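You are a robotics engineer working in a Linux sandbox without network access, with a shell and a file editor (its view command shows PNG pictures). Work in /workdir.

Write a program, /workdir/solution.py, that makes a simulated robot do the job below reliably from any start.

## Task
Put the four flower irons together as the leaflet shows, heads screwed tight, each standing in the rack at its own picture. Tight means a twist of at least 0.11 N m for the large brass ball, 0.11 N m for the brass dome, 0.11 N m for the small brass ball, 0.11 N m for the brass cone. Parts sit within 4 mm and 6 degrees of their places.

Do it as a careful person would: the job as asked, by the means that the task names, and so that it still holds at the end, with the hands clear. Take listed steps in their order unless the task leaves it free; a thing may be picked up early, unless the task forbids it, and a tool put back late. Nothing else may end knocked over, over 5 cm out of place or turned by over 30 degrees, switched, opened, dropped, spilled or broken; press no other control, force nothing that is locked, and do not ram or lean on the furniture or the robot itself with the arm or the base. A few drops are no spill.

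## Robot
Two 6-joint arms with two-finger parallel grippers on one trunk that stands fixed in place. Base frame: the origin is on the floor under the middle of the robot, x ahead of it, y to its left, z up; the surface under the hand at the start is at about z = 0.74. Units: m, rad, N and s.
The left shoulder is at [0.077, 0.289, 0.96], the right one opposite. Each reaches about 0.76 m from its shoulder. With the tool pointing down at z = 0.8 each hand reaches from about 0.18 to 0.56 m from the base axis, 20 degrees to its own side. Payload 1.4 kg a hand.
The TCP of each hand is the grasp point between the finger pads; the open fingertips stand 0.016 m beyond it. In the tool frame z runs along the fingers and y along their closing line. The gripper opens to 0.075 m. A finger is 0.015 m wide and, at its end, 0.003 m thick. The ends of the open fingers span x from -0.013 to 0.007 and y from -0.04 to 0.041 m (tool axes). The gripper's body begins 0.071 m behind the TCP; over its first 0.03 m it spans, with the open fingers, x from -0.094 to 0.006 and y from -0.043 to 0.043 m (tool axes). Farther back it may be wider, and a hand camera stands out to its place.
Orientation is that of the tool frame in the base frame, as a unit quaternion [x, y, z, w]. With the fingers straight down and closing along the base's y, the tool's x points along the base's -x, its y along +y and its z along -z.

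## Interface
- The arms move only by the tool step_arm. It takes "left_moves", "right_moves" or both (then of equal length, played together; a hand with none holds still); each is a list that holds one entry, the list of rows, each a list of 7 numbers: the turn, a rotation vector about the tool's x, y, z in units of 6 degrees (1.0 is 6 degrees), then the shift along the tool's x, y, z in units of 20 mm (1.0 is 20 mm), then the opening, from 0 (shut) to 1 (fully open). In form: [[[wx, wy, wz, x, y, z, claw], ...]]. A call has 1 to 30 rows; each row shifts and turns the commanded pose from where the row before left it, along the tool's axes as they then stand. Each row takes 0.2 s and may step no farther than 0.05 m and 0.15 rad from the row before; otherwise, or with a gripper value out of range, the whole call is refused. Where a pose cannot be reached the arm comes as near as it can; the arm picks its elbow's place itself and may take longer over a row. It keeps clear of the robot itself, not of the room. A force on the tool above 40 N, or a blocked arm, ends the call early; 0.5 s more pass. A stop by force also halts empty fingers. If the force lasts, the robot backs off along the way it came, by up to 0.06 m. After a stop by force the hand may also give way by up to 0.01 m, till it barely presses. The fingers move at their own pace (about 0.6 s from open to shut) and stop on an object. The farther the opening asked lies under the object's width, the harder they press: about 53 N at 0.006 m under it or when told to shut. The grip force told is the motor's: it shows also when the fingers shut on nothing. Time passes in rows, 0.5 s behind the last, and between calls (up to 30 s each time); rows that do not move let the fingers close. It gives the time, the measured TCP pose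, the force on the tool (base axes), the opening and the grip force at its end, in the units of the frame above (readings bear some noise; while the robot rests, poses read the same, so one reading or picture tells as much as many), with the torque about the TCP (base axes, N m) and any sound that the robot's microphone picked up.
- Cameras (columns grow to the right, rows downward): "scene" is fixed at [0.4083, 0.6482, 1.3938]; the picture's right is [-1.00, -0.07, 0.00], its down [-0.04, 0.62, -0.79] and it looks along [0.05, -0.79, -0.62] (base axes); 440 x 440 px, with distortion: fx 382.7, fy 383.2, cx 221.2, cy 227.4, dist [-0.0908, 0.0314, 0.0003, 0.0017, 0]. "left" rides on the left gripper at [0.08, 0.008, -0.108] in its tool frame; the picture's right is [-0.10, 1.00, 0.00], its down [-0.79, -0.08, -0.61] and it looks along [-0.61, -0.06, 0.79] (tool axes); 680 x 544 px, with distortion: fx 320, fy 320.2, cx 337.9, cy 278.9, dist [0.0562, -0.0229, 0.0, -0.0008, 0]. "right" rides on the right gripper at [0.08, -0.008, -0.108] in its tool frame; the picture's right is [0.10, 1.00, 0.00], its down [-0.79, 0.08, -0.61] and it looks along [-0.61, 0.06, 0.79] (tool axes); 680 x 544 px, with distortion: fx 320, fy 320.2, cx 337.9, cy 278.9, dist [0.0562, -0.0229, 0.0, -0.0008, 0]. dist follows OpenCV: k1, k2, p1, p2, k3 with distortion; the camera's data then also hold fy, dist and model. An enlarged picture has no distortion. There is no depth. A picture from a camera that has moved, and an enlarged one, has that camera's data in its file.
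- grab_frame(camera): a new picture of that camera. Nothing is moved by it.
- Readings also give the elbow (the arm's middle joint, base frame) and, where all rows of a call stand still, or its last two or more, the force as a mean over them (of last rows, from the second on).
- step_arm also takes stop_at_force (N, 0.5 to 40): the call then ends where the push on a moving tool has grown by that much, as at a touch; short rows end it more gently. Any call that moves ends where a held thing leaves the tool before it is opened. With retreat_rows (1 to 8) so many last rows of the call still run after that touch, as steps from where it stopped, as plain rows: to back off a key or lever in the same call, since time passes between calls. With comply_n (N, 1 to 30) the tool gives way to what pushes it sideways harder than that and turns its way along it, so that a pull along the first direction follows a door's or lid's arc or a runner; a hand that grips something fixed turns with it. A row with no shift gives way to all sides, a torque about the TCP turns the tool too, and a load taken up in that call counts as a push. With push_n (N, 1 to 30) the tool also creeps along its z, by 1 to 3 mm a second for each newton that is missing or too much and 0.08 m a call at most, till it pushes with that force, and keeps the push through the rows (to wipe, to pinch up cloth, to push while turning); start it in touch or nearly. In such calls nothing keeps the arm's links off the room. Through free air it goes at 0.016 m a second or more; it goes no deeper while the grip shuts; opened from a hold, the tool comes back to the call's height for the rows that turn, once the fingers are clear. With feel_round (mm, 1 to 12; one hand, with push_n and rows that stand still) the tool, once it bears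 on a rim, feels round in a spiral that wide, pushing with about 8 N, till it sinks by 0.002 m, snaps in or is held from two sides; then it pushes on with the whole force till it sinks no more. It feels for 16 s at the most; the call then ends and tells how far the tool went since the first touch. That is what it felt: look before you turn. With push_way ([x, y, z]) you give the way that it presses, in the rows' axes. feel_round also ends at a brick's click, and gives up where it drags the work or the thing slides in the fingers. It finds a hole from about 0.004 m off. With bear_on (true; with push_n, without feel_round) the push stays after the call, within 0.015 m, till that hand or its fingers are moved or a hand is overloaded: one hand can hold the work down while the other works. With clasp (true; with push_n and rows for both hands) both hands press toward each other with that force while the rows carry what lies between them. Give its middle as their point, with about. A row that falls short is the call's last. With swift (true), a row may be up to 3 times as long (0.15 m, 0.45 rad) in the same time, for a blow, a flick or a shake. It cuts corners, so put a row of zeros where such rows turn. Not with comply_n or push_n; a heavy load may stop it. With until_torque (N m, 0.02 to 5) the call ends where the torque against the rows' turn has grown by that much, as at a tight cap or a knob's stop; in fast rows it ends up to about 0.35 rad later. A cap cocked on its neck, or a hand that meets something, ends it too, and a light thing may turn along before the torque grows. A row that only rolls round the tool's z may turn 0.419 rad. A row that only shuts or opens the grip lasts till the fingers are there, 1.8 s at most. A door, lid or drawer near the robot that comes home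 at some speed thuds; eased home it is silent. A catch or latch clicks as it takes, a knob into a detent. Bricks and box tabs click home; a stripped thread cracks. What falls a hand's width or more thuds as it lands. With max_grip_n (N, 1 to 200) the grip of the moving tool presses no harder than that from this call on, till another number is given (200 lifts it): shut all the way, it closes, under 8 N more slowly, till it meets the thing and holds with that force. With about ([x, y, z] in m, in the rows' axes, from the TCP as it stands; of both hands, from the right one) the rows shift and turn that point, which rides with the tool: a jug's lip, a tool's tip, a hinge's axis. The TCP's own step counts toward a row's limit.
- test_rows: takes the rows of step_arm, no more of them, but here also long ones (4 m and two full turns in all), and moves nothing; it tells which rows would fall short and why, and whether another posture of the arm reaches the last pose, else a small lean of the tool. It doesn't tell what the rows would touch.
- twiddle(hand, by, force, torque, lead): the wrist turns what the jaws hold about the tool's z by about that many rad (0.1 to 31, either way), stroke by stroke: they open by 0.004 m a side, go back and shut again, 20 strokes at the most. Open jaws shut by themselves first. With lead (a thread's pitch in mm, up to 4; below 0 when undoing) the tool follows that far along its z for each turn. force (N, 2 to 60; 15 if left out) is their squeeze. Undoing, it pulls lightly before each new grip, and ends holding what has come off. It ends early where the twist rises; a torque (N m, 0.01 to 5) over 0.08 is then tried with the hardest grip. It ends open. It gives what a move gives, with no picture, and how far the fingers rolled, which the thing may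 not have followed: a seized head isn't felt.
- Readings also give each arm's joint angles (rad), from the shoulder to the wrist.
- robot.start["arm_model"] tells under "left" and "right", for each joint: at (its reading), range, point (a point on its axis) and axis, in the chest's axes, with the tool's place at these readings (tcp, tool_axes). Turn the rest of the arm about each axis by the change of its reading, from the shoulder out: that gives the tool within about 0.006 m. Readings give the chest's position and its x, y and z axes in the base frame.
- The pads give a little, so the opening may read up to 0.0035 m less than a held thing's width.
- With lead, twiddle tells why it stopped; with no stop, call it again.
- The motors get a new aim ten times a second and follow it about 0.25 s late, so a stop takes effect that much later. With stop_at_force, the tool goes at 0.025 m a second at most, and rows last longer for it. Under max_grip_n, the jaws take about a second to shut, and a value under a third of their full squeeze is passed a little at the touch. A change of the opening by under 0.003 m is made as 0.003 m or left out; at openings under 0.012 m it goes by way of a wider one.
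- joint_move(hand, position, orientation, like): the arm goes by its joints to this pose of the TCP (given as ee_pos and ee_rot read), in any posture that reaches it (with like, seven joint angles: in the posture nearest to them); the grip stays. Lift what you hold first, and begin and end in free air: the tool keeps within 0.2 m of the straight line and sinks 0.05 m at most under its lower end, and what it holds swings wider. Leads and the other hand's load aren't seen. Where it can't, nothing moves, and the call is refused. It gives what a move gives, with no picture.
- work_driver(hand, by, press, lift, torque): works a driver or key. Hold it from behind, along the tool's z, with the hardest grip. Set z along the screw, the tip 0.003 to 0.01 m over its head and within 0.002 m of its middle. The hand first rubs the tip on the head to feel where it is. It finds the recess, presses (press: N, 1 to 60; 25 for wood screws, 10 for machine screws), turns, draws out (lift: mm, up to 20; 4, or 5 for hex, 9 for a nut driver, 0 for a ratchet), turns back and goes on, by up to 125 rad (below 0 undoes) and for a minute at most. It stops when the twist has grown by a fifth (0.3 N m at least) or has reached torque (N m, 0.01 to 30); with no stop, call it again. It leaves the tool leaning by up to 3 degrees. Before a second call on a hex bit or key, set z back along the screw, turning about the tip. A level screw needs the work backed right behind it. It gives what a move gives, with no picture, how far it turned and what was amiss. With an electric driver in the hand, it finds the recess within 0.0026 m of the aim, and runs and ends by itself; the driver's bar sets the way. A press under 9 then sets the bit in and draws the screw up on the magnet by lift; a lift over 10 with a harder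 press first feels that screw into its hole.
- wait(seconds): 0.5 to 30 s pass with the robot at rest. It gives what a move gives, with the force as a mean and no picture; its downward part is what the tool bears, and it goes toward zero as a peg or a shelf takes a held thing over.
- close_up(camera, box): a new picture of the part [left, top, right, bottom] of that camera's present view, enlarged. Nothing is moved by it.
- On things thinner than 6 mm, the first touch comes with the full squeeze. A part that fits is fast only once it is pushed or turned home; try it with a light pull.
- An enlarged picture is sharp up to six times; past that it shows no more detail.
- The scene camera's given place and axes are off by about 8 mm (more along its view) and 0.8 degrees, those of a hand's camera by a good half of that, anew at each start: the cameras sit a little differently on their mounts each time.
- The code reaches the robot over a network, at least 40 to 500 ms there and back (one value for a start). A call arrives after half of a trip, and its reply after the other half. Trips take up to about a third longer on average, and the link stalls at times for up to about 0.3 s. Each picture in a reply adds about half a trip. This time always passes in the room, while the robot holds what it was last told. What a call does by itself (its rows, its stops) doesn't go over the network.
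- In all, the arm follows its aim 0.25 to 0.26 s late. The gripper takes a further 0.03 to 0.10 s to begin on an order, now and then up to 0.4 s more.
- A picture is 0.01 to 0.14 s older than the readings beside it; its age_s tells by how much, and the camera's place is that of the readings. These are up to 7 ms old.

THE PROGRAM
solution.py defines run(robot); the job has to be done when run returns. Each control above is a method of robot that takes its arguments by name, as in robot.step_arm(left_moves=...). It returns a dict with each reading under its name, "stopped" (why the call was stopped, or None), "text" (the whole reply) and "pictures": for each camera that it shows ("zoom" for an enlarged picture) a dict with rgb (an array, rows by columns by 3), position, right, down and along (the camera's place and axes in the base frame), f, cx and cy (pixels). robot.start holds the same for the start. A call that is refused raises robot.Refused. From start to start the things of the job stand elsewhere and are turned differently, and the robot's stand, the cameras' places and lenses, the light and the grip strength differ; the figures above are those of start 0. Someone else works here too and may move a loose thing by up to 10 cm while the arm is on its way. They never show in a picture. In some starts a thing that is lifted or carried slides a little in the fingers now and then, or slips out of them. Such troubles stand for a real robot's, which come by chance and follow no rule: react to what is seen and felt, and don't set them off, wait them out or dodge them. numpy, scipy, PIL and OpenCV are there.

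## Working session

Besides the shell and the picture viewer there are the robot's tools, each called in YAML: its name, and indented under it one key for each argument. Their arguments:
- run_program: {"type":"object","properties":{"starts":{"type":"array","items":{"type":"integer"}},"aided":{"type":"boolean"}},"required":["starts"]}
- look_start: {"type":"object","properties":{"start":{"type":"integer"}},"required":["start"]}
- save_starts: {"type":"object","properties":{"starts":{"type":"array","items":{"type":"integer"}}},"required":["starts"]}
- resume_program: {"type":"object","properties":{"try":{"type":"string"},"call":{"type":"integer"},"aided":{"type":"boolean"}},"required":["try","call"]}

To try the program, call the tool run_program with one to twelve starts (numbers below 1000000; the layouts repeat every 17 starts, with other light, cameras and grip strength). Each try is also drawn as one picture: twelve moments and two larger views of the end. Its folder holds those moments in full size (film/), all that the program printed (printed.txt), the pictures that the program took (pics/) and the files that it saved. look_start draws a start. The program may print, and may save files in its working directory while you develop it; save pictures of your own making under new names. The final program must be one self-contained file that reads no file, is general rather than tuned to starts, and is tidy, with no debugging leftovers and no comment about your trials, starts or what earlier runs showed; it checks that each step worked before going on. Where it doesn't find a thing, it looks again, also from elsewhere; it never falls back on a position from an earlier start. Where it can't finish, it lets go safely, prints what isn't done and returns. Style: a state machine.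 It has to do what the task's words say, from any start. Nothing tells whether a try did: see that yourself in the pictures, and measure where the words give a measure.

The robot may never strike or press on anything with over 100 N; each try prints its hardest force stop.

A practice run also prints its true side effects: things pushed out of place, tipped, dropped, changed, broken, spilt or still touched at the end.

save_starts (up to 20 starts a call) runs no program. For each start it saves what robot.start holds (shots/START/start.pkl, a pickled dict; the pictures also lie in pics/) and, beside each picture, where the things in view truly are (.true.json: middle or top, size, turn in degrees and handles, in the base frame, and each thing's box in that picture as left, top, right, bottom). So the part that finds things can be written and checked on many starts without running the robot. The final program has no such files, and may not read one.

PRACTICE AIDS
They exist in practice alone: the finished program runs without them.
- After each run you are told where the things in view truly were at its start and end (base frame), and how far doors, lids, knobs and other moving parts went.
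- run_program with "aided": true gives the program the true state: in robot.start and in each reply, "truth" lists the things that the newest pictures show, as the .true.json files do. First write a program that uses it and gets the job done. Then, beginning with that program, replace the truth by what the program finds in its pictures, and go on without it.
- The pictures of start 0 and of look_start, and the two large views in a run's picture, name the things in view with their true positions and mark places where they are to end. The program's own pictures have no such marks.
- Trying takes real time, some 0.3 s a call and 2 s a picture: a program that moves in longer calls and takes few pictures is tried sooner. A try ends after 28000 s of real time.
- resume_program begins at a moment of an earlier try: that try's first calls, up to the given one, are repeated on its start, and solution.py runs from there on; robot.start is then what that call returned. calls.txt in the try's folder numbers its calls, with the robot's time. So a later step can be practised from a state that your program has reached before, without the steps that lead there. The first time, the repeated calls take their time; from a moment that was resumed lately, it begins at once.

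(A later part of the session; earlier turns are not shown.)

```bash
cd /workdir && cat src/i*.py src/j*.py
```

```text
# ---------------------------------------------------------------- handling parts

class Handling:
    """Takes parts, puts them down and leads them into their seats."""

    def __init__(self, finder):
        self.finder, self.bench = finder, finder.bench

    def approach(self, move, grips):
        self.bench.park(self.bench.other(move.arm))
        move.arm.open(grips.opening)
        self.bench.travel(move.arm, backed(move.tool))

    def grasp(self, arm, thing, pose, tool, grips):
        """Shut the fingers on a thing that was seen at this pose."""
        arm.glide(tool)
        if arm.settle(tool) > 4 * MM:
            raise Trouble(f"the fingers do not get round the {thing.shape.name}")
        held = arm.pose.inv() @ pose
        arm.shut(grips.force)
        if not arm.holds(grips.width):
            raise Trouble(f"the fingers missed the {thing.shape.name}")
        thing.put(arm, arm.pose @ along(held.p * [1, 0, 1], held.axis * [1, 0, 1]))
        arm.weight = sum(part.shape.weight for part in thing.family())

    def lift(self, arm, height):
        goal = arm.pose.shifted(UP * height)
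        arm.glide(goal, 0.004)
        if arm.settle(goal, 5 * MM) > 8 * MM:
            raise Trouble(f"the {arm.load.shape.name} does not come free")
        self.finder.in_hand(arm)

    def release(self, arm, bearer, pose):
        """Let what bears the load take its weight, open the fingers and draw them back."""
        thing = arm.load
        arm.bear(0)
        arm.open(thing.shape.grips.opening)
        thing.put(bearer, pose)
        arm.glide(backed(arm.pose))

    def set_down(self, move):
        arm, thing = move.arm, move.thing
        self.bench.park(self.bench.other(arm))
        self.bench.travel(arm, move.tool.shifted(UP * Planner.HOVER))
        self.finder.in_hand(arm)
        pose = move.tool @ thing.offset
        goal = move.tool.shifted(UP * (TABLE_Z - pose.p[2] - thing.shape.lowest(angle_between(pose.axis, UP))))
        arm.glide(goal, 0.004)
        arm.settle(goal, 2 * MM, 2)
        self.release(arm, None, thing.pose)

    def watch(self, arm, thing, seat):
        """Bring the free hand's camera to where it sees the seat's mouth across the carrying hand's view."""
        mouth, carrier = seat.bearer.pose.at(seat.mouth), thing.bearer
        own = unit(flat(mouth - (carrier.pose @ carrier.lens).p))
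        slope = 0.65 if seat.bearer is self.bench.rack else 0.3

        def worth(cameras):
            way = mouth - cameras.p
            across = np.abs(unit(way * [1, 1, 0]) @ np.cross(UP, own))
            return (3 * across - 6 * np.maximum(np.linalg.norm(way, axis=1), 0.22) - 2 * np.abs(unit(way)[:, 2] + slope)
                    + 0.4 * arm.sees(cameras, thing.ends)[:, 1])

        in_rack = seat.bearer is self.bench.rack
        self.bench.go_look(arm, worth, np.array([thing.pose.p, mouth, mouth + UP * (0.05 if in_rack else -0.06)]),
                           thing.family() + ([seat.bearer] if in_rack else seat.bearer.family()))

    def line_up(self, arm, seat):
        """Bring the carried part's foot just over the mouth, in measured steps; gives its offset from the mouth."""
        for share in np.linspace(0.5, 1, 12):
            offset, _, tilt = self.finder.measure(arm.load, seat)
            height, far = offset[2], offset[2] > 11 * MM
            if not far and norm(offset[:2]) < share * seat.catch:
                return offset
            if height < 0.8 * MM:
                arm.nudge(arm.pose.shifted(UP * (7 * MM - height)))
            else:
                level = max(height - 11 * MM, 6 * MM) if far else max(height - 2 * MM, 3.5 * MM)
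                upright = rot(tilt * (norm(tilt) > (1.5 if far else 4) * DEG))
                arm.nudge(arm.pose.turned(upright, arm.load.pose.p).shifted(UP * level - offset))
        raise Trouble(f"the {arm.load.shape.name} does not come over its seat")

    def lead_in(self, arm, seat):
        """Lower the foot into the mouth and give its height there. On the rim it sticks, and is lifted to go aside."""
        deep = min(seat.depth + 2 * MM, seat.inside + 3 * MM)
        for _ in range(3):
            offset, push = self.line_up(arm, seat), deep
            arm.nudge(arm.pose.shifted(-UP * push - offset))
            for left in range(6, -1, -1):
                offset = self.finder.measure(arm.load, seat)[0]
                aside, height = norm(offset[:2]), offset[2]
                if height < -seat.inside and aside < 4 * MM or height < 2 * MM - seat.depth and aside < 1.6 * MM:
                    return height
                if aside > 4 * MM or not left:
                    break
                if (aside < 1.3 * MM or height < -4.3 * MM) and push < deep + 8 * MM:
                    arm.nudge(arm.pose.shifted(-UP * 5 * MM - flat(offset)))
                    push += 5 * MM
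                else:
                    arm.nudge(arm.pose.shifted(UP * (push + 4 * MM) - 0.8 * flat(offset)))
                    arm.nudge(arm.pose.shifted(-UP * (deep + 4 * MM)))
                    push = deep
            arm.nudge(arm.pose.shifted(UP * (push + 9 * MM)))
        raise Trouble(f"the {arm.load.shape.name} does not find its seat")

    @staticmethod
    def lower(arm, way):
        """Let the load down this far, or till it rests on something."""
        command, bottom = arm.pose.p[2], arm.pose.p[2] - way
        while arm.pose.p[2] > bottom + 3 * MM:
            step = min(arm.pose.p[2] - bottom, 15 * MM)
            arm.nudge(arm.pose.shifted(-UP * step))
            command -= step
            if arm.pose.p[2] - command > 10 * MM:
                return arm.nudge(arm.pose.shifted(UP * (arm.pose.p[2] - command - 5 * MM)))

    def mount(self, move, seat):
        arm, thing, other = move.arm, move.thing, self.bench.other(move.arm)
        self.bench.park(other)
        self.bench.travel(arm, move.tool.shifted(UP * (seat.depth + Planner.HOVER)))
        self.finder.in_hand(arm)
        self.watch(other, thing, seat)
        height = self.lead_in(arm, seat)
        self.lower(arm, height + seat.depth)
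        self.release(arm, seat.bearer, seat.pose)
        offset, doubt, _ = self.finder.measure(thing, seat)
        miss = offset + UP * seat.depth
        if miss @ np.linalg.solve(doubt + np.eye(3) * MM ** 2, miss) > 12:
            raise Trouble(f"the {thing.shape.name} is not in its seat")

    def withdraw(self, arm):
        """After trouble: let go of all but a load, and get the hand into free air."""
        if not arm.load:
            arm.weight = 0.0
            arm.open(max(arm.claw * Arm.OPEN, arm.width + 0.014 * (arm.claw == 0)))
        for _ in range(4):
            if Space(self.bench, arm).clearance(arm.q[None], arm.width, loaded=True)[0] > 0.01:
                return
            arm.glide(arm.pose.shifted(UP * 0.02) if arm.load else backed(arm.pose, 0.025), 0.005)


class Screwing:
    """One hand holds an iron up over the table while the other turns its head tight.

    A twisted handle swings square to the fingers that pinch it, so it is leant that way first, and back after.
    """

    SQUARE, CARRY, TIP, SWING = 91 * DEG, 67 * DEG, 12 * DEG, np.array([35, -115]) * DEG
    LIGHT, FREE_RUN = 15, 6 * np.pi
    FRICTION, RESISTS, TIGHT = 0.02, 0.06, 0.16

    def __init__(self, finder, holder):
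        self.finder, self.bench, self.holder, self.iron = finder, finder.bench, holder, holder.load
        self.screwer, self.head = self.bench.other(holder), holder.load.head
        self.width = self.head.shape.grips.width
        self.firm = 0.75 / self.width
        self.spot = self.stance = None

    def hold_up(self):
        side = self.screwer.side
        foot = np.array([0.34, 0.06 * side, 0.79])
        lean = rot(11 * DEG * np.cross(UP, unit(flat(self.screwer.chain.base - foot))))
        tool = Pose(lean @ spin(2, 48 * DEG * side), foot) @ IRON_GRIPS.tools[1, 0]
        tools = stack([tool.shifted(UP * rise) for rise in (0, 0.008, 0.016, 0.024)])
        self.bench.park(self.screwer)
        gaps = Space(self.bench, self.holder).clearance(self.holder.errors.solve(tools)[0], self.holder.width, True)
        self.bench.travel(self.holder, tools[np.minimum(gaps, 0.018).argmax()])
        self.holder.shut(200)

    def slant(self):
        return angle_between(self.holder.pose.axis, -self.iron.pose.axis)

    def expect(self, place=None):
        """Take the head's axes from the holding hand: x away from that hand, z along the iron."""
        self.finder.in_hand(self.holder)
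        axis = self.iron.pose.axis
        ahead = unit(np.cross(self.holder.pose.R[:, 1], axis))
        self.spot = Pose(np.c_[ahead, np.cross(axis, ahead), axis], self.head.pose.p if place is None else place)

    def look(self, doubt):
        """Find the head as the screwing hand's camera has it."""
        shape = self.head.shape
        picture = self.screwer.zoom(self.spot.at([shape.middle]), 0.035 + 2 * doubt)
        for slack in (doubt, 2.5 * doubt):
            found = fit(shape, self.spot, spread(slack, 0.5 * DEG), [picture], tries=3000)
            if found.seen > 0.4:
                self.spot = self.spot.shifted(found.pose.at(shape.middle) - self.spot.at(shape.middle))
                return
        raise Trouble(f"the {shape.name} is not seen on its iron")

    def crank(self, spot, stance):
        """The screwing hand's pose: turned about the iron, tipped away from the other hand, raised over the head."""
        turn, tip, rise = stance
        return (spot @ Pose(spin(1, tip), UP * (self.head.shape.band + rise))
                @ Pose(hand_axes(turn * self.screwer.side, 0), -7 * MM * UP))

    def swing(self, end, turn, tip=0.0, rise=0.0, pace=0.13):
        """Carry the screwing hand to a new stance, as the head goes from its spot to an end."""
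        stances = np.linspace(self.stance, (turn, tip, rise), 30)
        self.screwer.follow([self.crank(self.spot.towards(end, share), stance)
                             for share, stance in zip(np.linspace(0, 1, 30), stances)], 0.01, pace)
        self.stance = stances[-1]

    def pinch(self, force):
        self.look(2.5 * MM)
        self.screwer.settle(self.crank(self.spot, self.stance), 1.2 * MM, 2)
        self.screwer.shut(force)
        if not self.screwer.holds(self.width):
            raise Trouble(f"the fingers missed the {self.head.shape.name}")

    def lean(self, slant, force):
        """Swing the iron in the holding hand's loosened fingers to this slant, by its head."""
        pivot = self.spot.at(self.head.pose.local(self.holder.pose.at([0, 0, 0.012])) * UP)
        end = self.spot.turned(rot(self.spot.R[:, 1] * (slant - self.slant())), pivot)
        self.pinch(force)
        self.holder.shut(12)
        self.swing(end.shifted(-end.axis * MM), 0, self.TIP, pace=0.05)
        self.screwer.settle(self.crank(end, self.stance), 1.5 * MM, 3)
        self.holder.shut(200)
        self.iron.put(self.holder, self.iron.pose.turned(end.R @ self.spot.R.T, self.holder.pose.at([0, 0, 0.012])))
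        self.screwer.open(self.width + 0.02)
        self.spot = end

    def torque(self):
        """The torque between the two hands about the iron's axis, less what the wrist's friction adds to it."""
        torque = np.array(self.screwer.reading("torque")) - self.holder.reading("torque")
        return torque @ self.spot.axis / 2 - self.FRICTION

    def twist(self):
        """The twist that the head bears; where it seems to resist, as the mean of some further readings."""
        if self.torque() < self.RESISTS:
            return self.torque()
        torques = []
        for _ in range(4):
            self.bench.link.call("wait", seconds=0.5)
            torques.append(self.torque())
        return np.mean(torques)

    def stroke(self, line, force):
        """Turn the head on, in steps that shorten toward its seat, till it is tight or slips; gives the last twist."""
        turn, last = self.SWING[::self.screwer.side]
        self.swing(self.spot, turn)
        self.pinch(force)
        if norm(line.local(self.spot.p)[:2]) > 9 * MM:
            raise Trouble("the iron has slid in the fingers")
        step, twist, resisted = 10 * DEG, 0.0, 0
        while abs(last - turn) > DEG and twist < self.TIGHT and resisted < 5:
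            step = min(step if self.head.turned > self.FREE_RUN else 75 * DEG, abs(last - turn))
            turn, end = turn - step * self.screwer.side, line.shifted(line.axis * line.local(self.spot.p)[2])
            self.head.turned += step
            self.swing(end, turn)
            self.spot, twist = end, self.twist()
            resisted += twist > self.RESISTS
            step = (10 if twist > self.RESISTS else 30) * DEG
        self.screwer.open(self.width + 0.02)
        return twist

    def turn_tight(self):
        """Screw the head on with a light grip, then tighten it with a grip that slips before the thread suffers."""
        self.look(2.5 * MM)
        line, force = self.spot, self.LIGHT
        for _ in range(24):
            force = max(force, self.firm) if self.head.turned > self.FREE_RUN else force
            twist = self.stroke(line, force)
            if twist >= self.TIGHT:
                self.head.tight, self.head.offset = True, Pose(p=UP * Handle.THREAD_END)
                return self.swing(self.spot, 0, self.TIP)
            if twist > self.RESISTS:
                force *= 1.15
        raise Trouble(f"the {self.head.shape.name} does not come tight")

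    def reach_head(self):
        """Bring the screwing hand's open fingers round the head, from above."""
        self.expect()
        tip = self.TIP * (self.slant() < 80 * DEG)
        self.stance = (-70 * DEG, tip, 0.045)
        self.screwer.open(self.width + 0.02)
        self.bench.travel(self.screwer, self.crank(self.spot, self.stance))
        self.look(5 * MM)
        self.swing(self.spot, 0, tip, 0.025)
        self.look(3 * MM)
        self.swing(self.spot, 0, self.TIP)

    def run(self):
        if self.head.tight and abs(self.slant() - self.CARRY) < 8 * DEG:
            return
        self.hold_up()
        self.reach_head()
        if not self.head.tight:
            if abs(self.slant() - self.SQUARE) > 6 * DEG:
                self.lean(self.SQUARE, self.LIGHT)
                self.expect(self.spot.p)
            self.turn_tight()
            self.expect(self.spot.p)
        self.lean(self.CARRY, self.firm)
        self.swing(self.spot, 0, self.TIP, 0.045)
        self.holder.shut(HANDLE.grips.force)
        self.finder.in_hand(self.holder)


# ---------------------------------------------------------------- the job

class State(Enum):
    CALIBRATE = auto()
    SURVEY = auto()
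    CHOOSE = auto()
    PICK = auto()
    SCREW = auto()
    PLACE = auto()
    INSPECT = auto()
    RECOVER = auto()
    LET_GO = auto()
    DONE = auto()


class Job:
    """The state machine. Each state is a method that returns the next state; trouble leads to RECOVER."""

    ATTEMPTS = 8

    def __init__(self, robot):
        self.bench = Bench(robot)
        self.finder = Finder(self.bench)
        self.handling = Handling(self.finder)
        self.step, self.setbacks = "set up", Counter()
        self.planner = self.move = self.lost_at = None
        self.calibrated = self.inspected = False

    def run(self, state=State.CALIBRATE):
        while state is not State.DONE:
            try:
                state = getattr(self, state.name.lower())()
            except (Trouble, ValueError, cv2.error) as trouble:
                print(f"{self.step}: {trouble}")
                self.setbacks[self.step] += 1
                self.inspected = False
                if state is State.LET_GO:
                    break
                state = State.RECOVER if self.setbacks[self.step] < self.ATTEMPTS else State.LET_GO
        print("Not done: " + "; ".join(self.undone()) if self.undone() else "All four irons stand in the rack.")

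    @property
    def carrier(self):
        return next((arm for arm in self.bench.arms if arm.load), None)

    def holes(self):
        return [Seat.in_rack(self.bench.rack, hole) for hole in range(len(HEADS))]

    def lose(self, thing):
        """Have a thing searched for anew, beginning where it was last."""
        self.lost_at = thing.middle
        self.bench.forget(thing)

    def doubt_all(self):
        """A part that stays missing may have been taken for another: have all loose parts searched for anew."""
        for thing in [thing for thing in self.bench.things if not thing.bearer and thing is not self.bench.rack]:
            self.bench.forget(thing)
        self.lost_at = None

    def undone(self):
        if not self.calibrated:
            return ["everything"]
        faults = []
        for hole, shape in zip(self.holes(), HEADS):
            iron = hole.occupant
            if not iron:
                faults.append(f"no iron stands at the picture of the {shape.name}")
            elif not Seat.on_shaft(iron, GUARD).occupant:
                faults.append(f"the iron for the {shape.name} has no guard")
            elif not (iron.head and iron.head.tight):
                faults.append(f"the {shape.name} is not screwed tight")
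        return faults

    def next_step(self):
        """The leaflet's first open step: its name, the things that could serve, their grips and their seat."""
        holes = self.holes()
        for shape in (HANDLE, GUARD):
            seats = holes if shape is HANDLE else [Seat.on_shaft(hole.occupant, GUARD) for hole in holes]
            parts = [thing for thing in self.bench.all_of(shape) if not thing.bearer]
            empty = [seat for seat in seats if not seat.occupant]
            if empty:
                seat = max(empty, key=lambda one: sum(norm(one.pose.p - part.middle) for part in parts))
                return f"{shape.name} for the {HEADS[seats.index(seat)].name}", parts, shape.grips, seat
        for hole, shape in zip(holes, HEADS):
            iron = hole.occupant
            if not iron.head:
                return f"setting the {shape.name} on", self.bench.all_of(shape), shape.grips, Seat.on_shaft(iron, shape)
            if not iron.head.tight:
                return f"screwing the {shape.name} tight", [iron], IRON_GRIPS, hole
        return None

    def calibrate(self):
        bench = self.bench
        self.finder.locate_rack()
        votes = 0
        for arm in bench.arms:
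            bench.park(bench.other(arm))
            votes += self.finder.calibrate(arm)
        if votes < 0:
            bench.calibration.turn_rack()
            bench.rack.put(None, bench.calibration.rack())
        self.calibrated = True
        return State.SURVEY

    def survey(self):
        if self.bench.rack.riders and {HANDLE, GUARD} <= set(self.finder.missing()):
            self.finder.find_iron(self.lost_at)
        self.finder.survey(self.lost_at)
        return State.CHOOSE

    def choose(self):
        for arm in self.bench.arms:
            self.bench.park(arm)
        step = self.next_step()
        if not step:
            return State.DONE if self.inspected else State.INSPECT
        self.step, things, grips, seat = step
        if not things:
            self.doubt_all()
            raise Trouble("the part is not to be found")
        leeway = 2 * MM + min(self.setbacks[self.step], 3) * MM
        self.planner = Planner(self.bench, things[0].shape, grips, seat, leeway)
        self.move, self.inspected = self.planner.taking(things), False
        return State.PICK

    def pick(self):
        move, grips = self.move, self.planner.grips
        for _ in range(4):
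            arm, thing = move.arm, move.thing
            if np.isinf(move.cost):
                self.lose(thing)
                raise Trouble(f"no grip brings the {thing.shape.name} to its seat")
            self.handling.approach(move, grips)
            pose = self.finder.find_again(arm, thing)
            if not thing.bearer:
                if not pose:
                    self.lose(thing)
                    raise Trouble(f"the {thing.shape.name} is no longer where it lay")
                self.finder.note(thing, pose)
                move = self.planner.taking([thing], arm)
            elif not pose:
                raise Trouble("the iron is no longer where it stood")
            tool = move.tool.shifted(flat(pose.at(thing.shape.middle) - thing.middle))
            miss = backed(tool).minus(arm.pose)
            if move.arm is arm and np.isfinite(move.cost) and norm(miss[:3]) < 0.02 and norm(miss[3:]) < 16 * DEG:
                depth = self.planner.seat.depth if thing.bearer else 0
                self.handling.grasp(arm, thing, pose, tool, grips)
                self.handling.lift(arm, depth + Planner.HOVER)
                return State.SCREW if grips is IRON_GRIPS else State.PLACE
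        raise Trouble(f"the hand does not get at the {move.thing.shape.name}")

    def screw(self):
        Screwing(self.finder, self.carrier).run()
        return State.PLACE

    def place(self):
        move = self.planner.leaving(self.carrier, self.planner.seat.bearer in self.bench.things)
        if np.isinf(move.cost):
            raise Trouble(f"there is no place for the {move.thing.shape.name}")
        if move.place:
            self.handling.set_down(move)
            self.setbacks[self.step] += 1
        else:
            self.handling.mount(move, self.planner.seat)
        return State.CHOOSE if self.setbacks[self.step] < self.ATTEMPTS else State.LET_GO

    def inspect(self):
        """Check the rack and all that should be in it; search for what turns out to be missing."""
        self.finder.check_rack()
        for hole, shape in zip(self.holes(), HEADS):
            if self.finder.check_seat(hole, HANDLE):
                self.finder.check_iron(hole.occupant, shape)
        self.inspected = True
        if self.carrier:
            head = self.carrier.load.head
            topped = head and self.finder.check_seat(Seat.on_shaft(head.bearer, head.shape), head.shape)
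            return State.SCREW if self.planner.grips is IRON_GRIPS and topped else State.PLACE
        return State.SURVEY if self.finder.missing() else State.CHOOSE

    def recover(self):
        self.bench.regain()
        for arm in sorted(self.bench.arms, key=lambda one: bool(one.load)):
            if arm.load:
                arm.shut(arm.load.shape.grips.force)
                if not arm.holds(arm.load.shape.grips.width):
                    self.lose(arm.load)
            self.handling.withdraw(arm)
        return State.INSPECT if self.calibrated else State.CALIBRATE

    def let_go(self):
        """Give up: leave what is held on the table, and take the hands away."""
        self.recover()
        if self.carrier:
            arm, move = self.carrier, self.planner.leaving(self.carrier, False)
            if np.isfinite(move.cost):
                self.handling.set_down(move)
            else:
                self.handling.lower(arm, arm.load.ends[:, 2].min() - TABLE_Z)
                self.handling.release(arm, None, arm.load.pose)
        for arm in self.bench.arms:
            self.bench.park(arm)
        return State.DONE


def run(robot):
    Job(robot).run()
```

```bash
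cd /workdir && cat src/f*.py src/c*.py
```

```text
# ---------------------------------------------------------------- the room that the arms have

class Thing:
    """A thing of the job: what bears it (the table, another thing or an arm) and how it lies there."""

    def __init__(self, shape, pose):
        self.shape, self.bearer, self.offset, self.riders = shape, None, pose, []
        self.turned, self.tight = 0.0, False

    @property
    def pose(self):
        return self.bearer.pose @ self.offset if self.bearer else self.offset

    @property
    def ends(self):
        return self.pose.at([[0, 0, 0], [0, 0, self.shape.length]])

    @property
    def middle(self):
        return self.pose.at(self.shape.middle)

    @property
    def head(self):
        return next((thing for thing in self.riders if thing.shape in HEADS), None)

    def put(self, bearer, pose):
        if self.bearer:
            self.bearer.riders.remove(self)
        if bearer:
            bearer.riders.append(self)
        self.bearer, self.offset = bearer, bearer.pose.inv() @ pose if bearer else pose

    def family(self):
        return [self] + [thing for rider in self.riders for thing in rider.family()]


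class Balls:
    """An arm as balls, for what it hides and what it is in the way of."""

    TURN = np.arange(40) * np.pi * (3 - 5 ** 0.5)
    SPHERE = np.c_[np.sqrt(1 - np.linspace(-1, 1, 40) ** 2)[:, None] * np.c_[np.cos(TURN), np.sin(TURN)],
                   np.linspace(-1, 1, 40)]

    def __init__(self, arm):
        self.centres, self.radii = arm.bulk(arm.q, arm.width)

    @property
    def skin(self):
        return (self.centres[:, None] + self.radii[:, None, None] * self.SPHERE).reshape(-1, 3)

    def covers(self, points, eye):
        way, offset = unit(points - eye), self.centres - eye
        depth = way @ offset.T
        before = (depth > 0) & (depth < np.linalg.norm(points - eye, axis=1)[:, None])
        return (before & ((offset ** 2).sum(1) - depth ** 2 < (self.radii + 2.5 * MM) ** 2)).any(1)


class Table:
    """Where the table has been seen bare. The rest counts as boards or, behind the rack, as the leaning leaflet."""

    CELL, BOARD, PEGS, SLOPE, TALLEST = 0.005, 0.008, 0.017, 1.5, 0.3

    def __init__(self):
        x, y = np.meshgrid(np.arange(0.15, 1.0, self.CELL), np.arange(-0.8, 0.8, self.CELL), indexing="ij")
        self.cells = np.dstack([x, y, TABLE_Z + 0 * x])
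        self.bare, self.proven = np.zeros(x.shape, bool), np.zeros(x.shape, np.uint8)

    def index(self, points):
        place = np.rint((points[..., :2] - self.cells[0, 0, :2]) / self.CELL).astype(int)
        return tuple(np.moveaxis(np.clip(place, 0, np.array(self.bare.shape) - 1), -1, 0))

    def learn(self, picture):
        way = self.cells - picture.pose.p
        steep = (np.linalg.norm(way, axis=2) < 0.6) & (unit(way)[..., 2] < -0.55)
        self.bare |= steep & picture.shows(self.cells) & (sample(picture.bare(), picture.project(self.cells)) > 0.9)

    def under(self, things, margin):
        mask = np.zeros(self.bare.shape, np.uint8)
        for thing in things:
            mask[self.index(thing.pose.at(thing.shape.skin))] = 1
        return cv2.dilate(mask, disc(1 + 2 * round(margin / self.CELL))) > 0

    def prove(self, things):
        """The floor can look like the table; what lies between things that stand on the table is table."""
        cv2.fillConvexPoly(self.proven, cv2.convexHull(cv2.findNonZero(self.proven | self.under(things, 0))), 1)

    @staticmethod
    def behind(rack, points):
        return rack.pose.local(points)[..., 1] * np.sign(rack.pose.R[0, 1]) > 0.06 if rack else points[..., 0] > 0.6

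    def heights(self, rack, things):
        taken = cv2.morphologyEx(np.uint8(~self.bare), cv2.MORPH_OPEN, disc(4))
        tall = taken * (self.behind(rack, self.cells) & ~self.under(things, 0.02))
        tall = cv2.morphologyEx(tall, cv2.MORPH_CLOSE, disc(27))
        tall = cv2.morphologyEx(tall, cv2.MORPH_OPEN, disc(13)) > self.proven
        rows = np.arange(len(tall))[:, None]
        run = (rows - np.maximum.accumulate(np.where(tall, -1, rows))) * self.CELL
        boards = taken * np.where(self.under(things, 0.025), self.BOARD, self.PEGS)
        return np.maximum(boards, np.minimum(self.SLOPE * run, self.TALLEST))


class Space:
    """What an arm has to keep clear of: the table and what lies on it, the other arm and the robot's trunk."""

    FAR, TRUNK, SHOULDER = 0.05, np.array([0.18, 0.43, 0.89]), (0.08, 1.05)

    def __init__(self, bench, arm, without=()):
        self.arm, self.table, self.heights = arm, bench.table, bench.heights()
        clutter = (bench.table.cells + UP * self.heights[..., None])[self.heights > 0]
        carried = arm.load.family() if arm.load else []
        skins = [thing.pose.at(thing.shape.skin) for thing in bench.things if thing not in [*without, *carried]]
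        if bench.other(arm) not in without:
            skins.append(Balls(bench.other(arm)).skin)
        self.tree = cKDTree(np.concatenate([clutter, *skins]), 64, compact_nodes=False, balanced_tree=False)
        self.bases = np.array([one.chain.base for one in bench.arms])
        self.cargo = np.concatenate([np.zeros((0, 3))] + [
            arm.pose.local(thing.pose.at(thing.shape.surface(8 * MM))) for thing in carried])

    def gaps(self, centres, radii, far):
        """The least gap of each row of balls."""
        gaps = (centres[..., 2] - TABLE_Z - self.heights[self.table.index(centres)] - radii).min(1, initial=far)
        nearest = self.tree.query(centres[gaps > -0.01], distance_upper_bound=far + np.max(radii, initial=0))[0]
        gaps[gaps > -0.01] = np.minimum(gaps[gaps > -0.01], (nearest - radii[gaps > -0.01]).min(1, initial=far))
        return gaps

    def trunk_gaps(self, points):
        box = np.c_[points[..., 0].ravel(), np.abs(points[..., 1]).ravel(), points[..., 2].ravel()] - self.TRUNK
        gaps = (np.linalg.norm(np.maximum(box, 0), axis=1) + np.minimum(box.max(1), 0)).reshape(points.shape[:-1])
        for base in self.bases:
            out = np.linalg.norm(points[..., :2] - base[:2], axis=-1) - self.SHOULDER[0]
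            gaps = np.minimum(gaps, np.maximum(out, points[..., 2] - self.SHOULDER[1]))
        return gaps

    def clearance(self, q, width, loaded=False, far=FAR):
        """The least gap at each of these readings, less an allowance that grows away from the fingertips."""
        centres, radii = self.arm.bulk(q, width)
        tools, hand = self.arm.errors.pose(q), slice(0, -Arm.LINK_BALLS)
        radii = radii + np.clip(0.05 * (np.linalg.norm(centres - tools.p[:, None], axis=-1) - 0.025), 0, 0.008)
        gaps = np.minimum(self.gaps(centres, radii, far), (self.trunk_gaps(centres[:, hand]) - radii[:, hand]).min(1))
        if loaded:
            gaps = np.minimum(gaps, self.gaps(tools.each(self.cargo), np.full((len(q), len(self.cargo)), MM), far))
        return gaps


class Route:
    """Finds a clear way for an arm, in straight lines of its joints; a load stays low, and a stack upright."""

    MARGIN = 0.018
    REACH = np.array([0.4, 0.4, 0.35, 0.25, 0.15, 0.1])

    def __init__(self, space, goal, postures):
        self.space, self.arm = space, space.arm
        ends = np.array([self.arm.q, goal])
        self.tools, self.end_gaps = self.arm.errors.pose(ends), self.gaps(ends)
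        q, room = self.arm.errors.solve(stack([*self.detours(), *postures]))
        q = q[room > 0.06]
        self.nodes = np.r_[ends, q[self.fits(q)]]

    def gaps(self, q):
        return self.space.clearance(q, self.arm.width, loaded=True)

    def detours(self):
        start, goal = self.tools[0], self.tools[1]
        for tool in (start, goal):
            inward = unit(flat(self.arm.chain.base - tool.p))
            for way in (UP, -tool.axis, inward, unit(UP + inward), unit(inward - 0.5 * UP), unit(UP - tool.axis)):
                yield from (tool.shifted(way * far) for far in (0.04, 0.09, 0.15))
        for share in (0.25, 0.5, 0.75):
            for shift in (0 * UP, 0.04 * UP, 0.1 * UP, -0.08 * EX, 0.05 * UP - 0.08 * EX):
                yield start.towards(goal, share).shifted(shift)

    def fits(self, q):
        tools = self.arm.errors.pose(q)
        away = np.linalg.norm(tools.p[:, None] - self.tools.p, axis=2)
        good = self.gaps(q) > np.minimum((self.end_gaps - 2 * MM + 0.12 * away).min(1), self.MARGIN)
        load = self.arm.load
        if load and load.riders:
            upright = min(np.cos(20 * DEG), (self.tools.R @ load.offset.axis)[:, 2].min() - 0.03)
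            good &= (tools.R @ load.offset.axis)[:, 2] > upright
        return good

    def corners(self):
        """The readings to pass through, or None if there is no way."""
        lengths = np.linalg.norm((self.nodes[:, None] - self.nodes) * self.REACH, axis=2)
        costs = lengths + 0.03
        if self.arm.load:
            excess = np.maximum(self.arm.errors.pose(self.nodes).p[:, 2] - self.tools.p[:, 2].mean(), 0)
            costs += 2 * (excess[:, None] + excess)
        clear = set()
        for _ in range(400):
            before, way = dijkstra(costs, indices=0, return_predecessors=True)[1], [1]
            if before[1] < 0:
                return None
            while way[0]:
                way.insert(0, before[way[0]])
            for a, b in zip(way, way[1:]):
                steps = 3 + int(lengths[a, b] / 0.01)
                if (a, b) not in clear and not self.fits(np.linspace(self.nodes[a], self.nodes[b], steps)[1:-1]).all():
                    costs[a, b] = costs[b, a] = np.inf
                    break
                clear.add((a, b))
            else:
                return self.nodes[way[1:]]
        return None


class Bench:
    """The arms and all that is known of the table; moves an arm about clear of it all."""

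    def __init__(self, robot):
        self.link = Link(robot)
        self.arms = [Arm(self.link, name) for name in HANDS]
        self.calibration = Calibration({arm.name: arm.errors for arm in self.arms})
        self.table, self.rack, self.things = Table(), None, []
        self.random = np.random.default_rng(1)

    def other(self, arm):
        return self.arms[1 - self.arms.index(arm)]

    def regain(self):
        if self.link.halted:
            self.link.halted = False
            for arm in self.arms:
                arm.regain()

    def all_of(self, shape):
        return [thing for thing in self.things if thing.shape is shape]

    def heights(self):
        return self.table.heights(self.rack, [thing for thing in self.things if not thing.bearer])

    def forget(self, thing):
        self.things = [other for other in self.things if other not in thing.family()]
        thing.put(None, thing.pose)

    def postures(self, arm, count):
        """Random tool poses over the table that face more or less away from the shoulder."""
        p = self.random.uniform([0.2, -0.46, 0.8], [0.68, 0.46, 1.15], (count, 3))
        azimuth = np.arctan2(*(p - arm.chain.base).T[1::-1]) + self.random.normal(0, 0.6, count)
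        return Pose(hand_axes(azimuth, self.random.uniform(-35 * DEG, 85 * DEG, count),
                              self.random.normal(0, 0.6, count)), p)

    def travel(self, arm, tool):
        """Take the tool to a pose in free air."""
        corners = Route(Space(self, arm), arm.readings_for([arm.pose, tool])[1], self.postures(arm, 150)).corners()
        if corners is None:
            raise Trouble(f"the {arm.name} hand finds no clear way")
        arm.sweep(corners)

    def park(self, arm):
        home = Pose(hand_axes(10 * DEG * arm.side, 0), [0.29, 0.36 * arm.side, 0.99])
        if norm(arm.pose.p - home.p) > 0.03 and not arm.load:
            self.travel(arm, home)

    def go_look(self, arm, worth, points=(), despite=()):
        """Take a camera to the best view, by worth(cameras), that shows these points unhidden."""
        tools = self.postures(arm, 60000 if len(points) else 5000)
        for point in points:
            tools = tools[arm.sees(tools @ arm.lens, point[None])[:, 0]]
        q, room = arm.errors.solve(tools)
        tools, q = tools[room > 0.12], q[room > 0.12]
        merit = worth(tools @ arm.lens) - 0.2 * np.linalg.norm((q - arm.q) * Route.REACH, axis=1)
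        order, space = np.argsort(-merit)[:400], Space(self, arm)
        order = order[space.clearance(q[order], arm.width) > 0.04]
        for index in order:
            if len(points) and self.hidden(arm, (tools[index] @ arm.lens).p, points, despite):
                continue
            corners = Route(space, q[index], self.postures(arm, 100)).corners()
            if corners is not None:
                return arm.sweep(corners)
        raise Trouble(f"the {arm.name} camera finds no view")

    def hidden(self, arm, eye, points, despite):
        return any(shape.covers(pose.local(points), pose.local(eye)).any()
                   for shape, pose in self.screens(arm, eye, points.mean(0), despite))

    def in_view(self, arm, points, despite):
        """Whether an arm's camera has these points in a near view that is not too steep."""
        camera = arm.pose @ arm.lens
        way = points[0] - camera.p
        return (arm.sees(camera, points).all() and norm(way) < 0.36 and unit(way)[2] > -0.75
                and not self.hidden(arm, camera.p, points, despite))

    def screens(self, arm, eye, point, despite):
        """The shapes, with their poses, that may hide things near a point from an arm's camera."""
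        way = unit(point - eye)
        near = [thing for thing in self.things if thing not in despite
                and norm(np.cross(thing.middle - eye, way)) < 0.08 + max(thing.shape.radius, thing.shape.middle[2])]
        return [(thing.shape, thing.pose) for thing in near] + [(Balls(self.other(arm)), Pose())]


# ---------------------------------------------------------------- the parts

class Grips:
    """Ways to hold a round part: height on its axis and depth in the fingers (mm), slant (degrees), cost."""

    TURNS = np.arange(0, 360, 10) * DEG

    def __init__(self, force, width, ways):
        height, depth, slant, self.cost = np.array(ways, float).T
        axes = hand_axes(self.TURNS, slant[:, None] * DEG)
        self.force, self.width, self.opening = force, width * MM, (width + 14) * MM
        self.tools = Pose(axes, MM * (UP * height[:, None, None] - axes[..., 2] * depth[:, None, None]))


class Part(Turned):
    """A kind of part: its shape, its weight (N), the tilts at which it rests (degrees) and its grips."""

    def __init__(self, name, profile, rims, material, bore, weight, rests, grips):
        super().__init__(name, profile, rims, material, bore)
        self.weight, self.rests, self.grips = weight, np.array(rests) * DEG, grips

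    @cached_property
    def silhouettes(self):
        return Silhouettes(self)


class Handle(Part):
    """A wooden handle with its steel shaft, and the heights on it at which guard and head sit."""

    SHOULDER, THREAD_START, THREAD_END = 0.0993, 0.1375, 0.1335

    def material_at(self, s):
        return np.select([s < 0.072, s < self.SHOULDER + 0.1 * MM], ["wood", "any"], "grey")


class Head(Part):
    """A brass head, which is held by its widest band."""

    def __init__(self, name, top, rims, band, weight, rests):
        ways = [(band, depth, slant, cost + (slant < 0) + abs(abs(slant) - 50) / 100)
                for depth, cost in ((3, 0), (6, 0.3), (9, 0.9), (11, 2)) for slant in range(-160, 161, 10)]
        super().__init__(name, [(0, 0), (7.74, 0), (7.74, 11)] + top, [(7.74, 0), (7.74, 11), *rims], "brass",
                         (3.28, 0), weight, rests, Grips(30, 2 * max(top)[0], ways))
        self.band = band * MM


RACK = Rack()
HANDLE = Handle("handle",
                [(0, 0), (8.75, 0), (11.35, 3.1), (11.4, 49.7), (9.8, 66.2), (11.4, 82.6), (11.35, 93),
                 (10.2, 99.3), (2.95, 99.31), (2.95, 137.6), (1.9, 139), (0, 139.01)],
                [(8.75, 0), (10.2, 99.3), (1.9, 139)], "wood", None, 0.4, [90],
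                Grips(40, 22.6, [(height, 10.5, side * slant, cost) for slant in range(54, 127, 4)
                                 for side, height, cost in ((1, 60, 0), (-1, 60, 0), (1, 91, 2), (-1, 94, 2))]))
GUARD = Part("guard", [(0, 0), (14.1, 0), (14.1, 1.75), (6.05, 1.76), (6.05, 33.9), (0, 33.91)],
             [(14.1, 0), (14.1, 1.75), (6.05, 33.9)], "grey", (3.56, 33.9), 0.15, [0, 104],
             Grips(30, 12.1, [(25, depth, slant, cost + (slant < 0) + abs(abs(slant) - 45) / 100)
                              for depth, cost in ((4, 0), (10, 0.9)) for slant in range(-120, 121, 10)]))
HEADS = (Head("large brass ball", arc(26.57, 15.85, 15.85, 11, 180), [], 26.57, 1.55, [73, 0]),
         Head("brass dome", [(5.05, 11.01), (6.05, 16.5), (15.03, 18.25), (15.03, 20.4), (12.95, 24.55),
                             (9.1, 27.8), (0, 29.2)], [(15.03, 18.25)], 19.3, 0.72, [68, 0, 117, 161]),
         Head("small brass ball", arc(19.87, 9.33, 9.33, 18.2, 180), [], 19.87, 0.46, [85, 0]),
         Head("brass cone", [(3.9, 11.01), (10.4, 15), (10.35, 19.1), (2.5, 40.9), (1.25, 42), (0, 42.4)],
              [(10.4, 15)], 17, 0.6, [110, 0, 85]))
IRON_GRIPS = Grips(25, 22.6, [(60, 12, 73, 0), (60, 12, 70, 0), (56, 12, 68, 0.3), (52, 12, 65, 0.8),
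                              (50, 12, 62, 3)])
```

```bash
cd /workdir && grep -n "class \|^def " src/b*.py && sed -n '/^class Silhouettes/,$p' src/b*.py && sed -n '/^class Turned/,/^class Fingers/p' src/b*.py
```

```text
10:def log_colours(rgb, blur):
16:def disc(size):
20:def sample(image, uv):
28:class Picture:
148:class Outline:
174:def crease(points, tangents, outward, eye, *looks):
181:def circle(centre, radius, eye, step, side, *looks):
187:def segment(a, b, outward, eye, step, *looks):
193:def arc(centre, width, height, start, end):
199:class Turned:
289:class Rack:
332:class Fingers:
363:class Sight:
420:class Fit:
428:def search(sights, covariance, tries=1500):
450:def fit(shape, guess, covariance, pictures, in_front=(), tries=1500):
484:class Silhouettes:
class Silhouettes:
    """A round part's outlines from all sides, for trying many poses at once."""

    STEP, POINTS = 6 * DEG, 56

    def __init__(self, shape):
        self.shape, points, normals, own = shape, [], [], []
        for angle in np.arange(0.01, np.pi + self.STEP, self.STEP):
            edge = shape.outline(shape.middle + 0.3 * spin(1, min(angle, np.pi - 0.01)) @ UP, 1 * MM)
            run = np.cumsum(edge.weight)
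            edge = edge[np.searchsorted(run, np.linspace(0, 0.999 * run[-1], self.POINTS))]
            points.append(edge.points - shape.middle)
            normals.append(edge.normals)
            own.append(edge.material == shape.material)
        self.points, self.normals, self.own = np.float32(points), np.float32(normals), np.array(own)

    def score(self, picture, middles, axes, blur):
        """The share of the outline that meets edges, with the part's middle and axis placed so."""
        middles, axes = picture.pose.local(middles), axes @ picture.pose.R
        cosine = -(unit(middles) * axes).sum(-1)
        side = np.rint(np.arccos(np.clip(cosine, -1, 1)) / self.STEP).astype(int)
        toward = unit(-unit(middles) - cosine[:, None] * axes + 1e-9)
        frame = np.float32(np.stack([toward, np.cross(axes, toward), axes], 1))
        local, normal = self.points[side] @ frame + np.float32(middles[:, None]), self.normals[side] @ frame
        uv = local[..., :2] / local[..., 2:] * picture.f + picture.centre
        col, row = np.moveaxis(np.clip(uv + 0.5, 0, picture.size - 1).astype(int), -1, 0)
        layer = np.rint(np.arctan2(normal[..., 1], normal[..., 0]) * BINS / 2 / np.pi).astype(int) % BINS
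        gaps = np.where(self.own[side], picture.field(self.shape.material)[layer, row, col],
                        picture.field("any")[layer, row, col])
        return np.exp(-0.5 * (np.arange(256) / blur) ** 2)[gaps].mean(1)

    def scan(self, picture, tilt, allowed, count):
        """The likeliest poses of the part at rest with its middle on allowed pixels, as (score, pose)."""
        shape, found = self.shape, []
        places = picture.on_level(np.argwhere(allowed)[:, ::-1], TABLE_Z)
        scale = picture.f / np.median(np.linalg.norm(places - picture.pose.p, axis=1))
        stride = max(2, round(scale * (0.02 * shape.length + 0.8 * MM)))
        rise = 4 * MM + shape.middle[2] * np.cos(tilt) - shape.lowest(tilt)
        middles = picture.on_level(np.argwhere(allowed[::stride, ::stride])[:, ::-1] * stride, TABLE_Z + rise)
        bearings = np.linspace(0, 2 * np.pi, 1 + int(np.sin(tilt) * (14 + 400 * shape.length)), endpoint=False)
        axes = spin(2, bearings) @ spin(1, tilt) @ UP
        scores = np.array([np.concatenate([self.score(picture, part, axis + 0 * part, 0.8 + 0.5 * stride)
                                           for part in np.array_split(middles, 1 + len(middles) // 4000)])
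                           for axis in axes])
        for _ in range(count if len(middles) else 0):
            turn, spot = np.unravel_index(scores.argmax(), scores.shape)
            found.append((scores[turn, spot], along(middles[spot] - axes[turn] * shape.middle[2], axes[turn])))
            scores[np.ix_(axes @ axes[turn] > 0.7, np.linalg.norm(middles - middles[spot], axis=1) < 0.015)] = 0
        return found
class Turned:
    """A round part, given by its profile (radius, height; mm) and the rims that show as edges."""

    def __init__(self, name, profile, rims, material, bore=None):
        self.name = name
        self.profile = np.array(profile, float) * MM
        self.rims = np.array(rims, float) * MM
        self.material, self.bore = material, bore
        self.length, self.radius = self.profile[:, 1].max(), self.profile[:, 0].max()
        self.middle = UP * self.length / 2
        run = np.r_[0, np.cumsum(np.linalg.norm(np.diff(self.profile, axis=0), axis=1))]
        stations = np.arange(0.1 * MM, run[-1], 0.25 * MM)
        self.r, self.s = (np.interp(stations, run, column) for column in self.profile.T)
        slope = unit(np.diff(self.profile, axis=0))[np.searchsorted(run, stations) - 1]
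        self.nr, self.ns = slope[:, 1], -slope[:, 0]

    def radius_at(self, s):
        return np.interp(s, self.profile[:, 1], self.profile[:, 0], left=-1, right=-1)

    def material_at(self, s):
        return np.full(len(s), self.material)

    def lowest(self, tilt):
        """How far the part's lowest point lies over its foot at this tilt."""
        return float((self.profile @ [-np.sin(tilt), np.cos(tilt)]).min())

    def resting(self, place, tilt, bearing):
        """The part's pose when it rests, so tilted and turned, with its middle over a place."""
        R = spin(2, bearing) @ spin(1, tilt)
        return Pose(R, place - flat(R @ self.middle) - UP * self.lowest(tilt))

    def surface(self, spacing):
        rings, stride = [], int(spacing / (0.25 * MM))
        for radius, height in np.r_[np.c_[self.r, self.s][::stride], self.rims]:
            turn = np.linspace(0, 2 * np.pi, 2 + int(2 * np.pi * radius / spacing), endpoint=False)
            rings.append(np.c_[radius * np.cos(turn), radius * np.sin(turn), height + 0 * turn])
        return np.concatenate(rings)

    @cached_property
    def skin(self):
        return self.surface(3 * MM)

    def covers(self, points, eye, start=0.8 * MM):
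        """Which points (in the part's frame) the part hides from the eye."""
        way = unit(eye - points)
        level = np.maximum((way[:, :2] ** 2).sum(1), 1e-9)
        nearest = -(points[:, :2] * way[:, :2]).sum(1) / level
        half = np.sqrt(np.maximum(nearest ** 2 - ((points[:, :2] ** 2).sum(1) - self.radius ** 2) / level, 0))
        ends = np.sort((np.array([[0], [self.length]]) - points[:, 2]) / (way[:, 2] + 1e-9), axis=0)
        enter = np.maximum(np.maximum(nearest - half, ends[0]), start)
        leave = np.minimum(np.minimum(nearest + half, ends[1]), np.linalg.norm(eye - points, axis=1))
        reach = enter[:, None] + np.linspace(0.01, 0.99, 32) * (leave - enter)[:, None]
        probes = points[:, None] + way[:, None] * reach[..., None]
        depth = self.radius_at(probes[..., 2]) - np.hypot(probes[..., 0], probes[..., 1])
        return (leave > enter) & (depth > 0.1 * MM).any(1)

    def outline(self, eye, step):
        out, bearing = max(np.hypot(eye[0], eye[1]), 1e-6), heading(eye)
        lean = self.nr * self.r - self.ns * (eye[2] - self.s)
        ring = np.linspace(0, np.pi, 60)
        facing = self.nr[:, None] * out * np.cos(ring) - lean[:, None]
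        convex = self.nr[:-1] * self.ns[1:] >= self.ns[:-1] * self.nr[1:]
        rows, cols = np.nonzero((facing[1:] * facing[:-1] < 0) & convex[:, None])
        grazed = np.flatnonzero(np.abs(lean) < np.abs(self.nr) * out)
        turn = np.r_[np.arccos(lean[grazed] / (self.nr[grazed] * out)), ring[cols]]
        before, after = np.abs(facing[rows, cols]), np.abs(facing[rows + 1, cols])
        nr, ns = (np.tile(np.r_[n[grazed], n[rows] * after + n[rows + 1] * before], 2) for n in (self.nr, self.ns))
        rows = np.tile(np.r_[grazed, rows], 2)
        turn = bearing + np.r_[turn, -turn]
        radial = np.c_[np.cos(turn), np.sin(turn), 0 * turn]
        points = radial * self.r[rows, None] + UP * self.s[rows, None]
        normals = unit(radial * nr[:, None] + UP * ns[:, None])
        sight = unit(points - eye)
        normals = unit(normals - sight * (normals * sight).sum(1, keepdims=True))
        edge = Outline(points, normals, "")
        for radius, height in self.rims:
            edge += circle(UP * height, radius, eye, step / 2, 1, "")
        sight = unit(self.middle - eye)
        across = unit(np.cross(sight, UP + 1e-3 * EX))
        cells = np.floor((edge.points - eye) @ np.c_[across, np.cross(sight, across)] / step)
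        edge = edge[np.unique(np.c_[cells, np.round(edge.normals)] @ [1e6, 1e2, 9, 3, 1], return_index=True)[1]]
        edge = edge[~self.covers(edge.points, eye)]
        if self.bore and (eye[2] - self.bore[1] * MM) * (self.bore[1] * MM - self.middle[2]) > 0:
            edge += circle(UP * self.bore[1] * MM, self.bore[0] * MM, eye, step, -1, "")
        inner = self.covers(edge.points + 0.7 * MM * edge.normals, eye, -1)
        material = self.material_at(edge.points[:, 2])
        return Outline(edge.points, edge.normals, np.where(inner & (material == "brass"), "warm", material), 0,
                       np.where(inner & (material != "grey"), 0.3, 1.0))


class Rack:
    """The rack: x along its row of holes, the pictures on its -y side, z up from the table."""

    HALF, TOP, FLOOR = np.array([0.1448, 0.02985]), 0.048, 0.0125
    PLATE_HALF, PLATE_FOOT, PLATE_TOP = np.array([0.1495, 0.0446]), 0.0021, 0.0074
    HOLES_X, HOLE_RADIUS = (-0.105, -0.035, 0.035, 0.105), 0.01174
    name, material, middle, radius = "rack", "wood", UP * 0.03, 0.15

    @cached_property
    def skin(self):
        faces = []
        for half, top in ((self.HALF, self.TOP), (self.PLATE_HALF, self.PLATE_TOP)):
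            low, high = np.r_[-half, 0], np.r_[half, top]
            grid = np.stack(np.meshgrid(*(np.linspace(a, b, 2 + int((b - a) / 0.004)) for a, b in zip(low, high))), -1)
            faces.append(grid[np.isclose(np.abs(grid), high).any(-1)])
        return np.concatenate(faces)

    def covers(self, points, eye, start=1.5 * MM):
        way = unit(eye - points)
        way[np.abs(way) < 1e-9] = 1e-9
        low = (np.r_[-self.HALF, self.PLATE_TOP] + 0.3 * MM - points) / way
        high = (np.r_[self.HALF, self.TOP] - 0.3 * MM - points) / way
        enter, leave = np.minimum(low, high).max(1), np.maximum(low, high).min(1)
        return (leave > enter) & (leave > start)

    def outline(self, eye, step):
        edge = Outline(np.zeros((0, 3)), np.zeros((0, 3)), "wood")
        for x in self.HOLES_X:
            edge += circle(np.array([x, 0, self.TOP]), self.HOLE_RADIUS, eye, step * 0.6, -1, "wood", -1)
        for out in (EX, EY, -EX, -EY):
            side = np.cross(UP, out)
            for half, top, foot, looks in ((self.HALF, self.TOP, self.PLATE_TOP, ("wood", 0)),
                                           (self.PLATE_HALF, self.PLATE_TOP, self.PLATE_FOOT, ("grey", 1))):
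                a, b = (out - side) * np.r_[half, 0], (out + side) * np.r_[half, 0]
                if (eye - a) @ out < 0:
                    edge += segment(a + UP * top, b + UP * top, out, eye, step, *looks)
                elif out @ EX or top < self.TOP:
                    edge += segment(a + UP * foot, b + UP * foot, out - UP, eye, step, *looks)
                if top == self.TOP and ((eye - b) @ out < 0) != ((eye - b) @ side < 0):
                    edge += segment(b + UP * foot, b + UP * top, out + side, eye, step, *looks)
        return edge[~self.covers(edge.points, eye)]


class Fingers:
```

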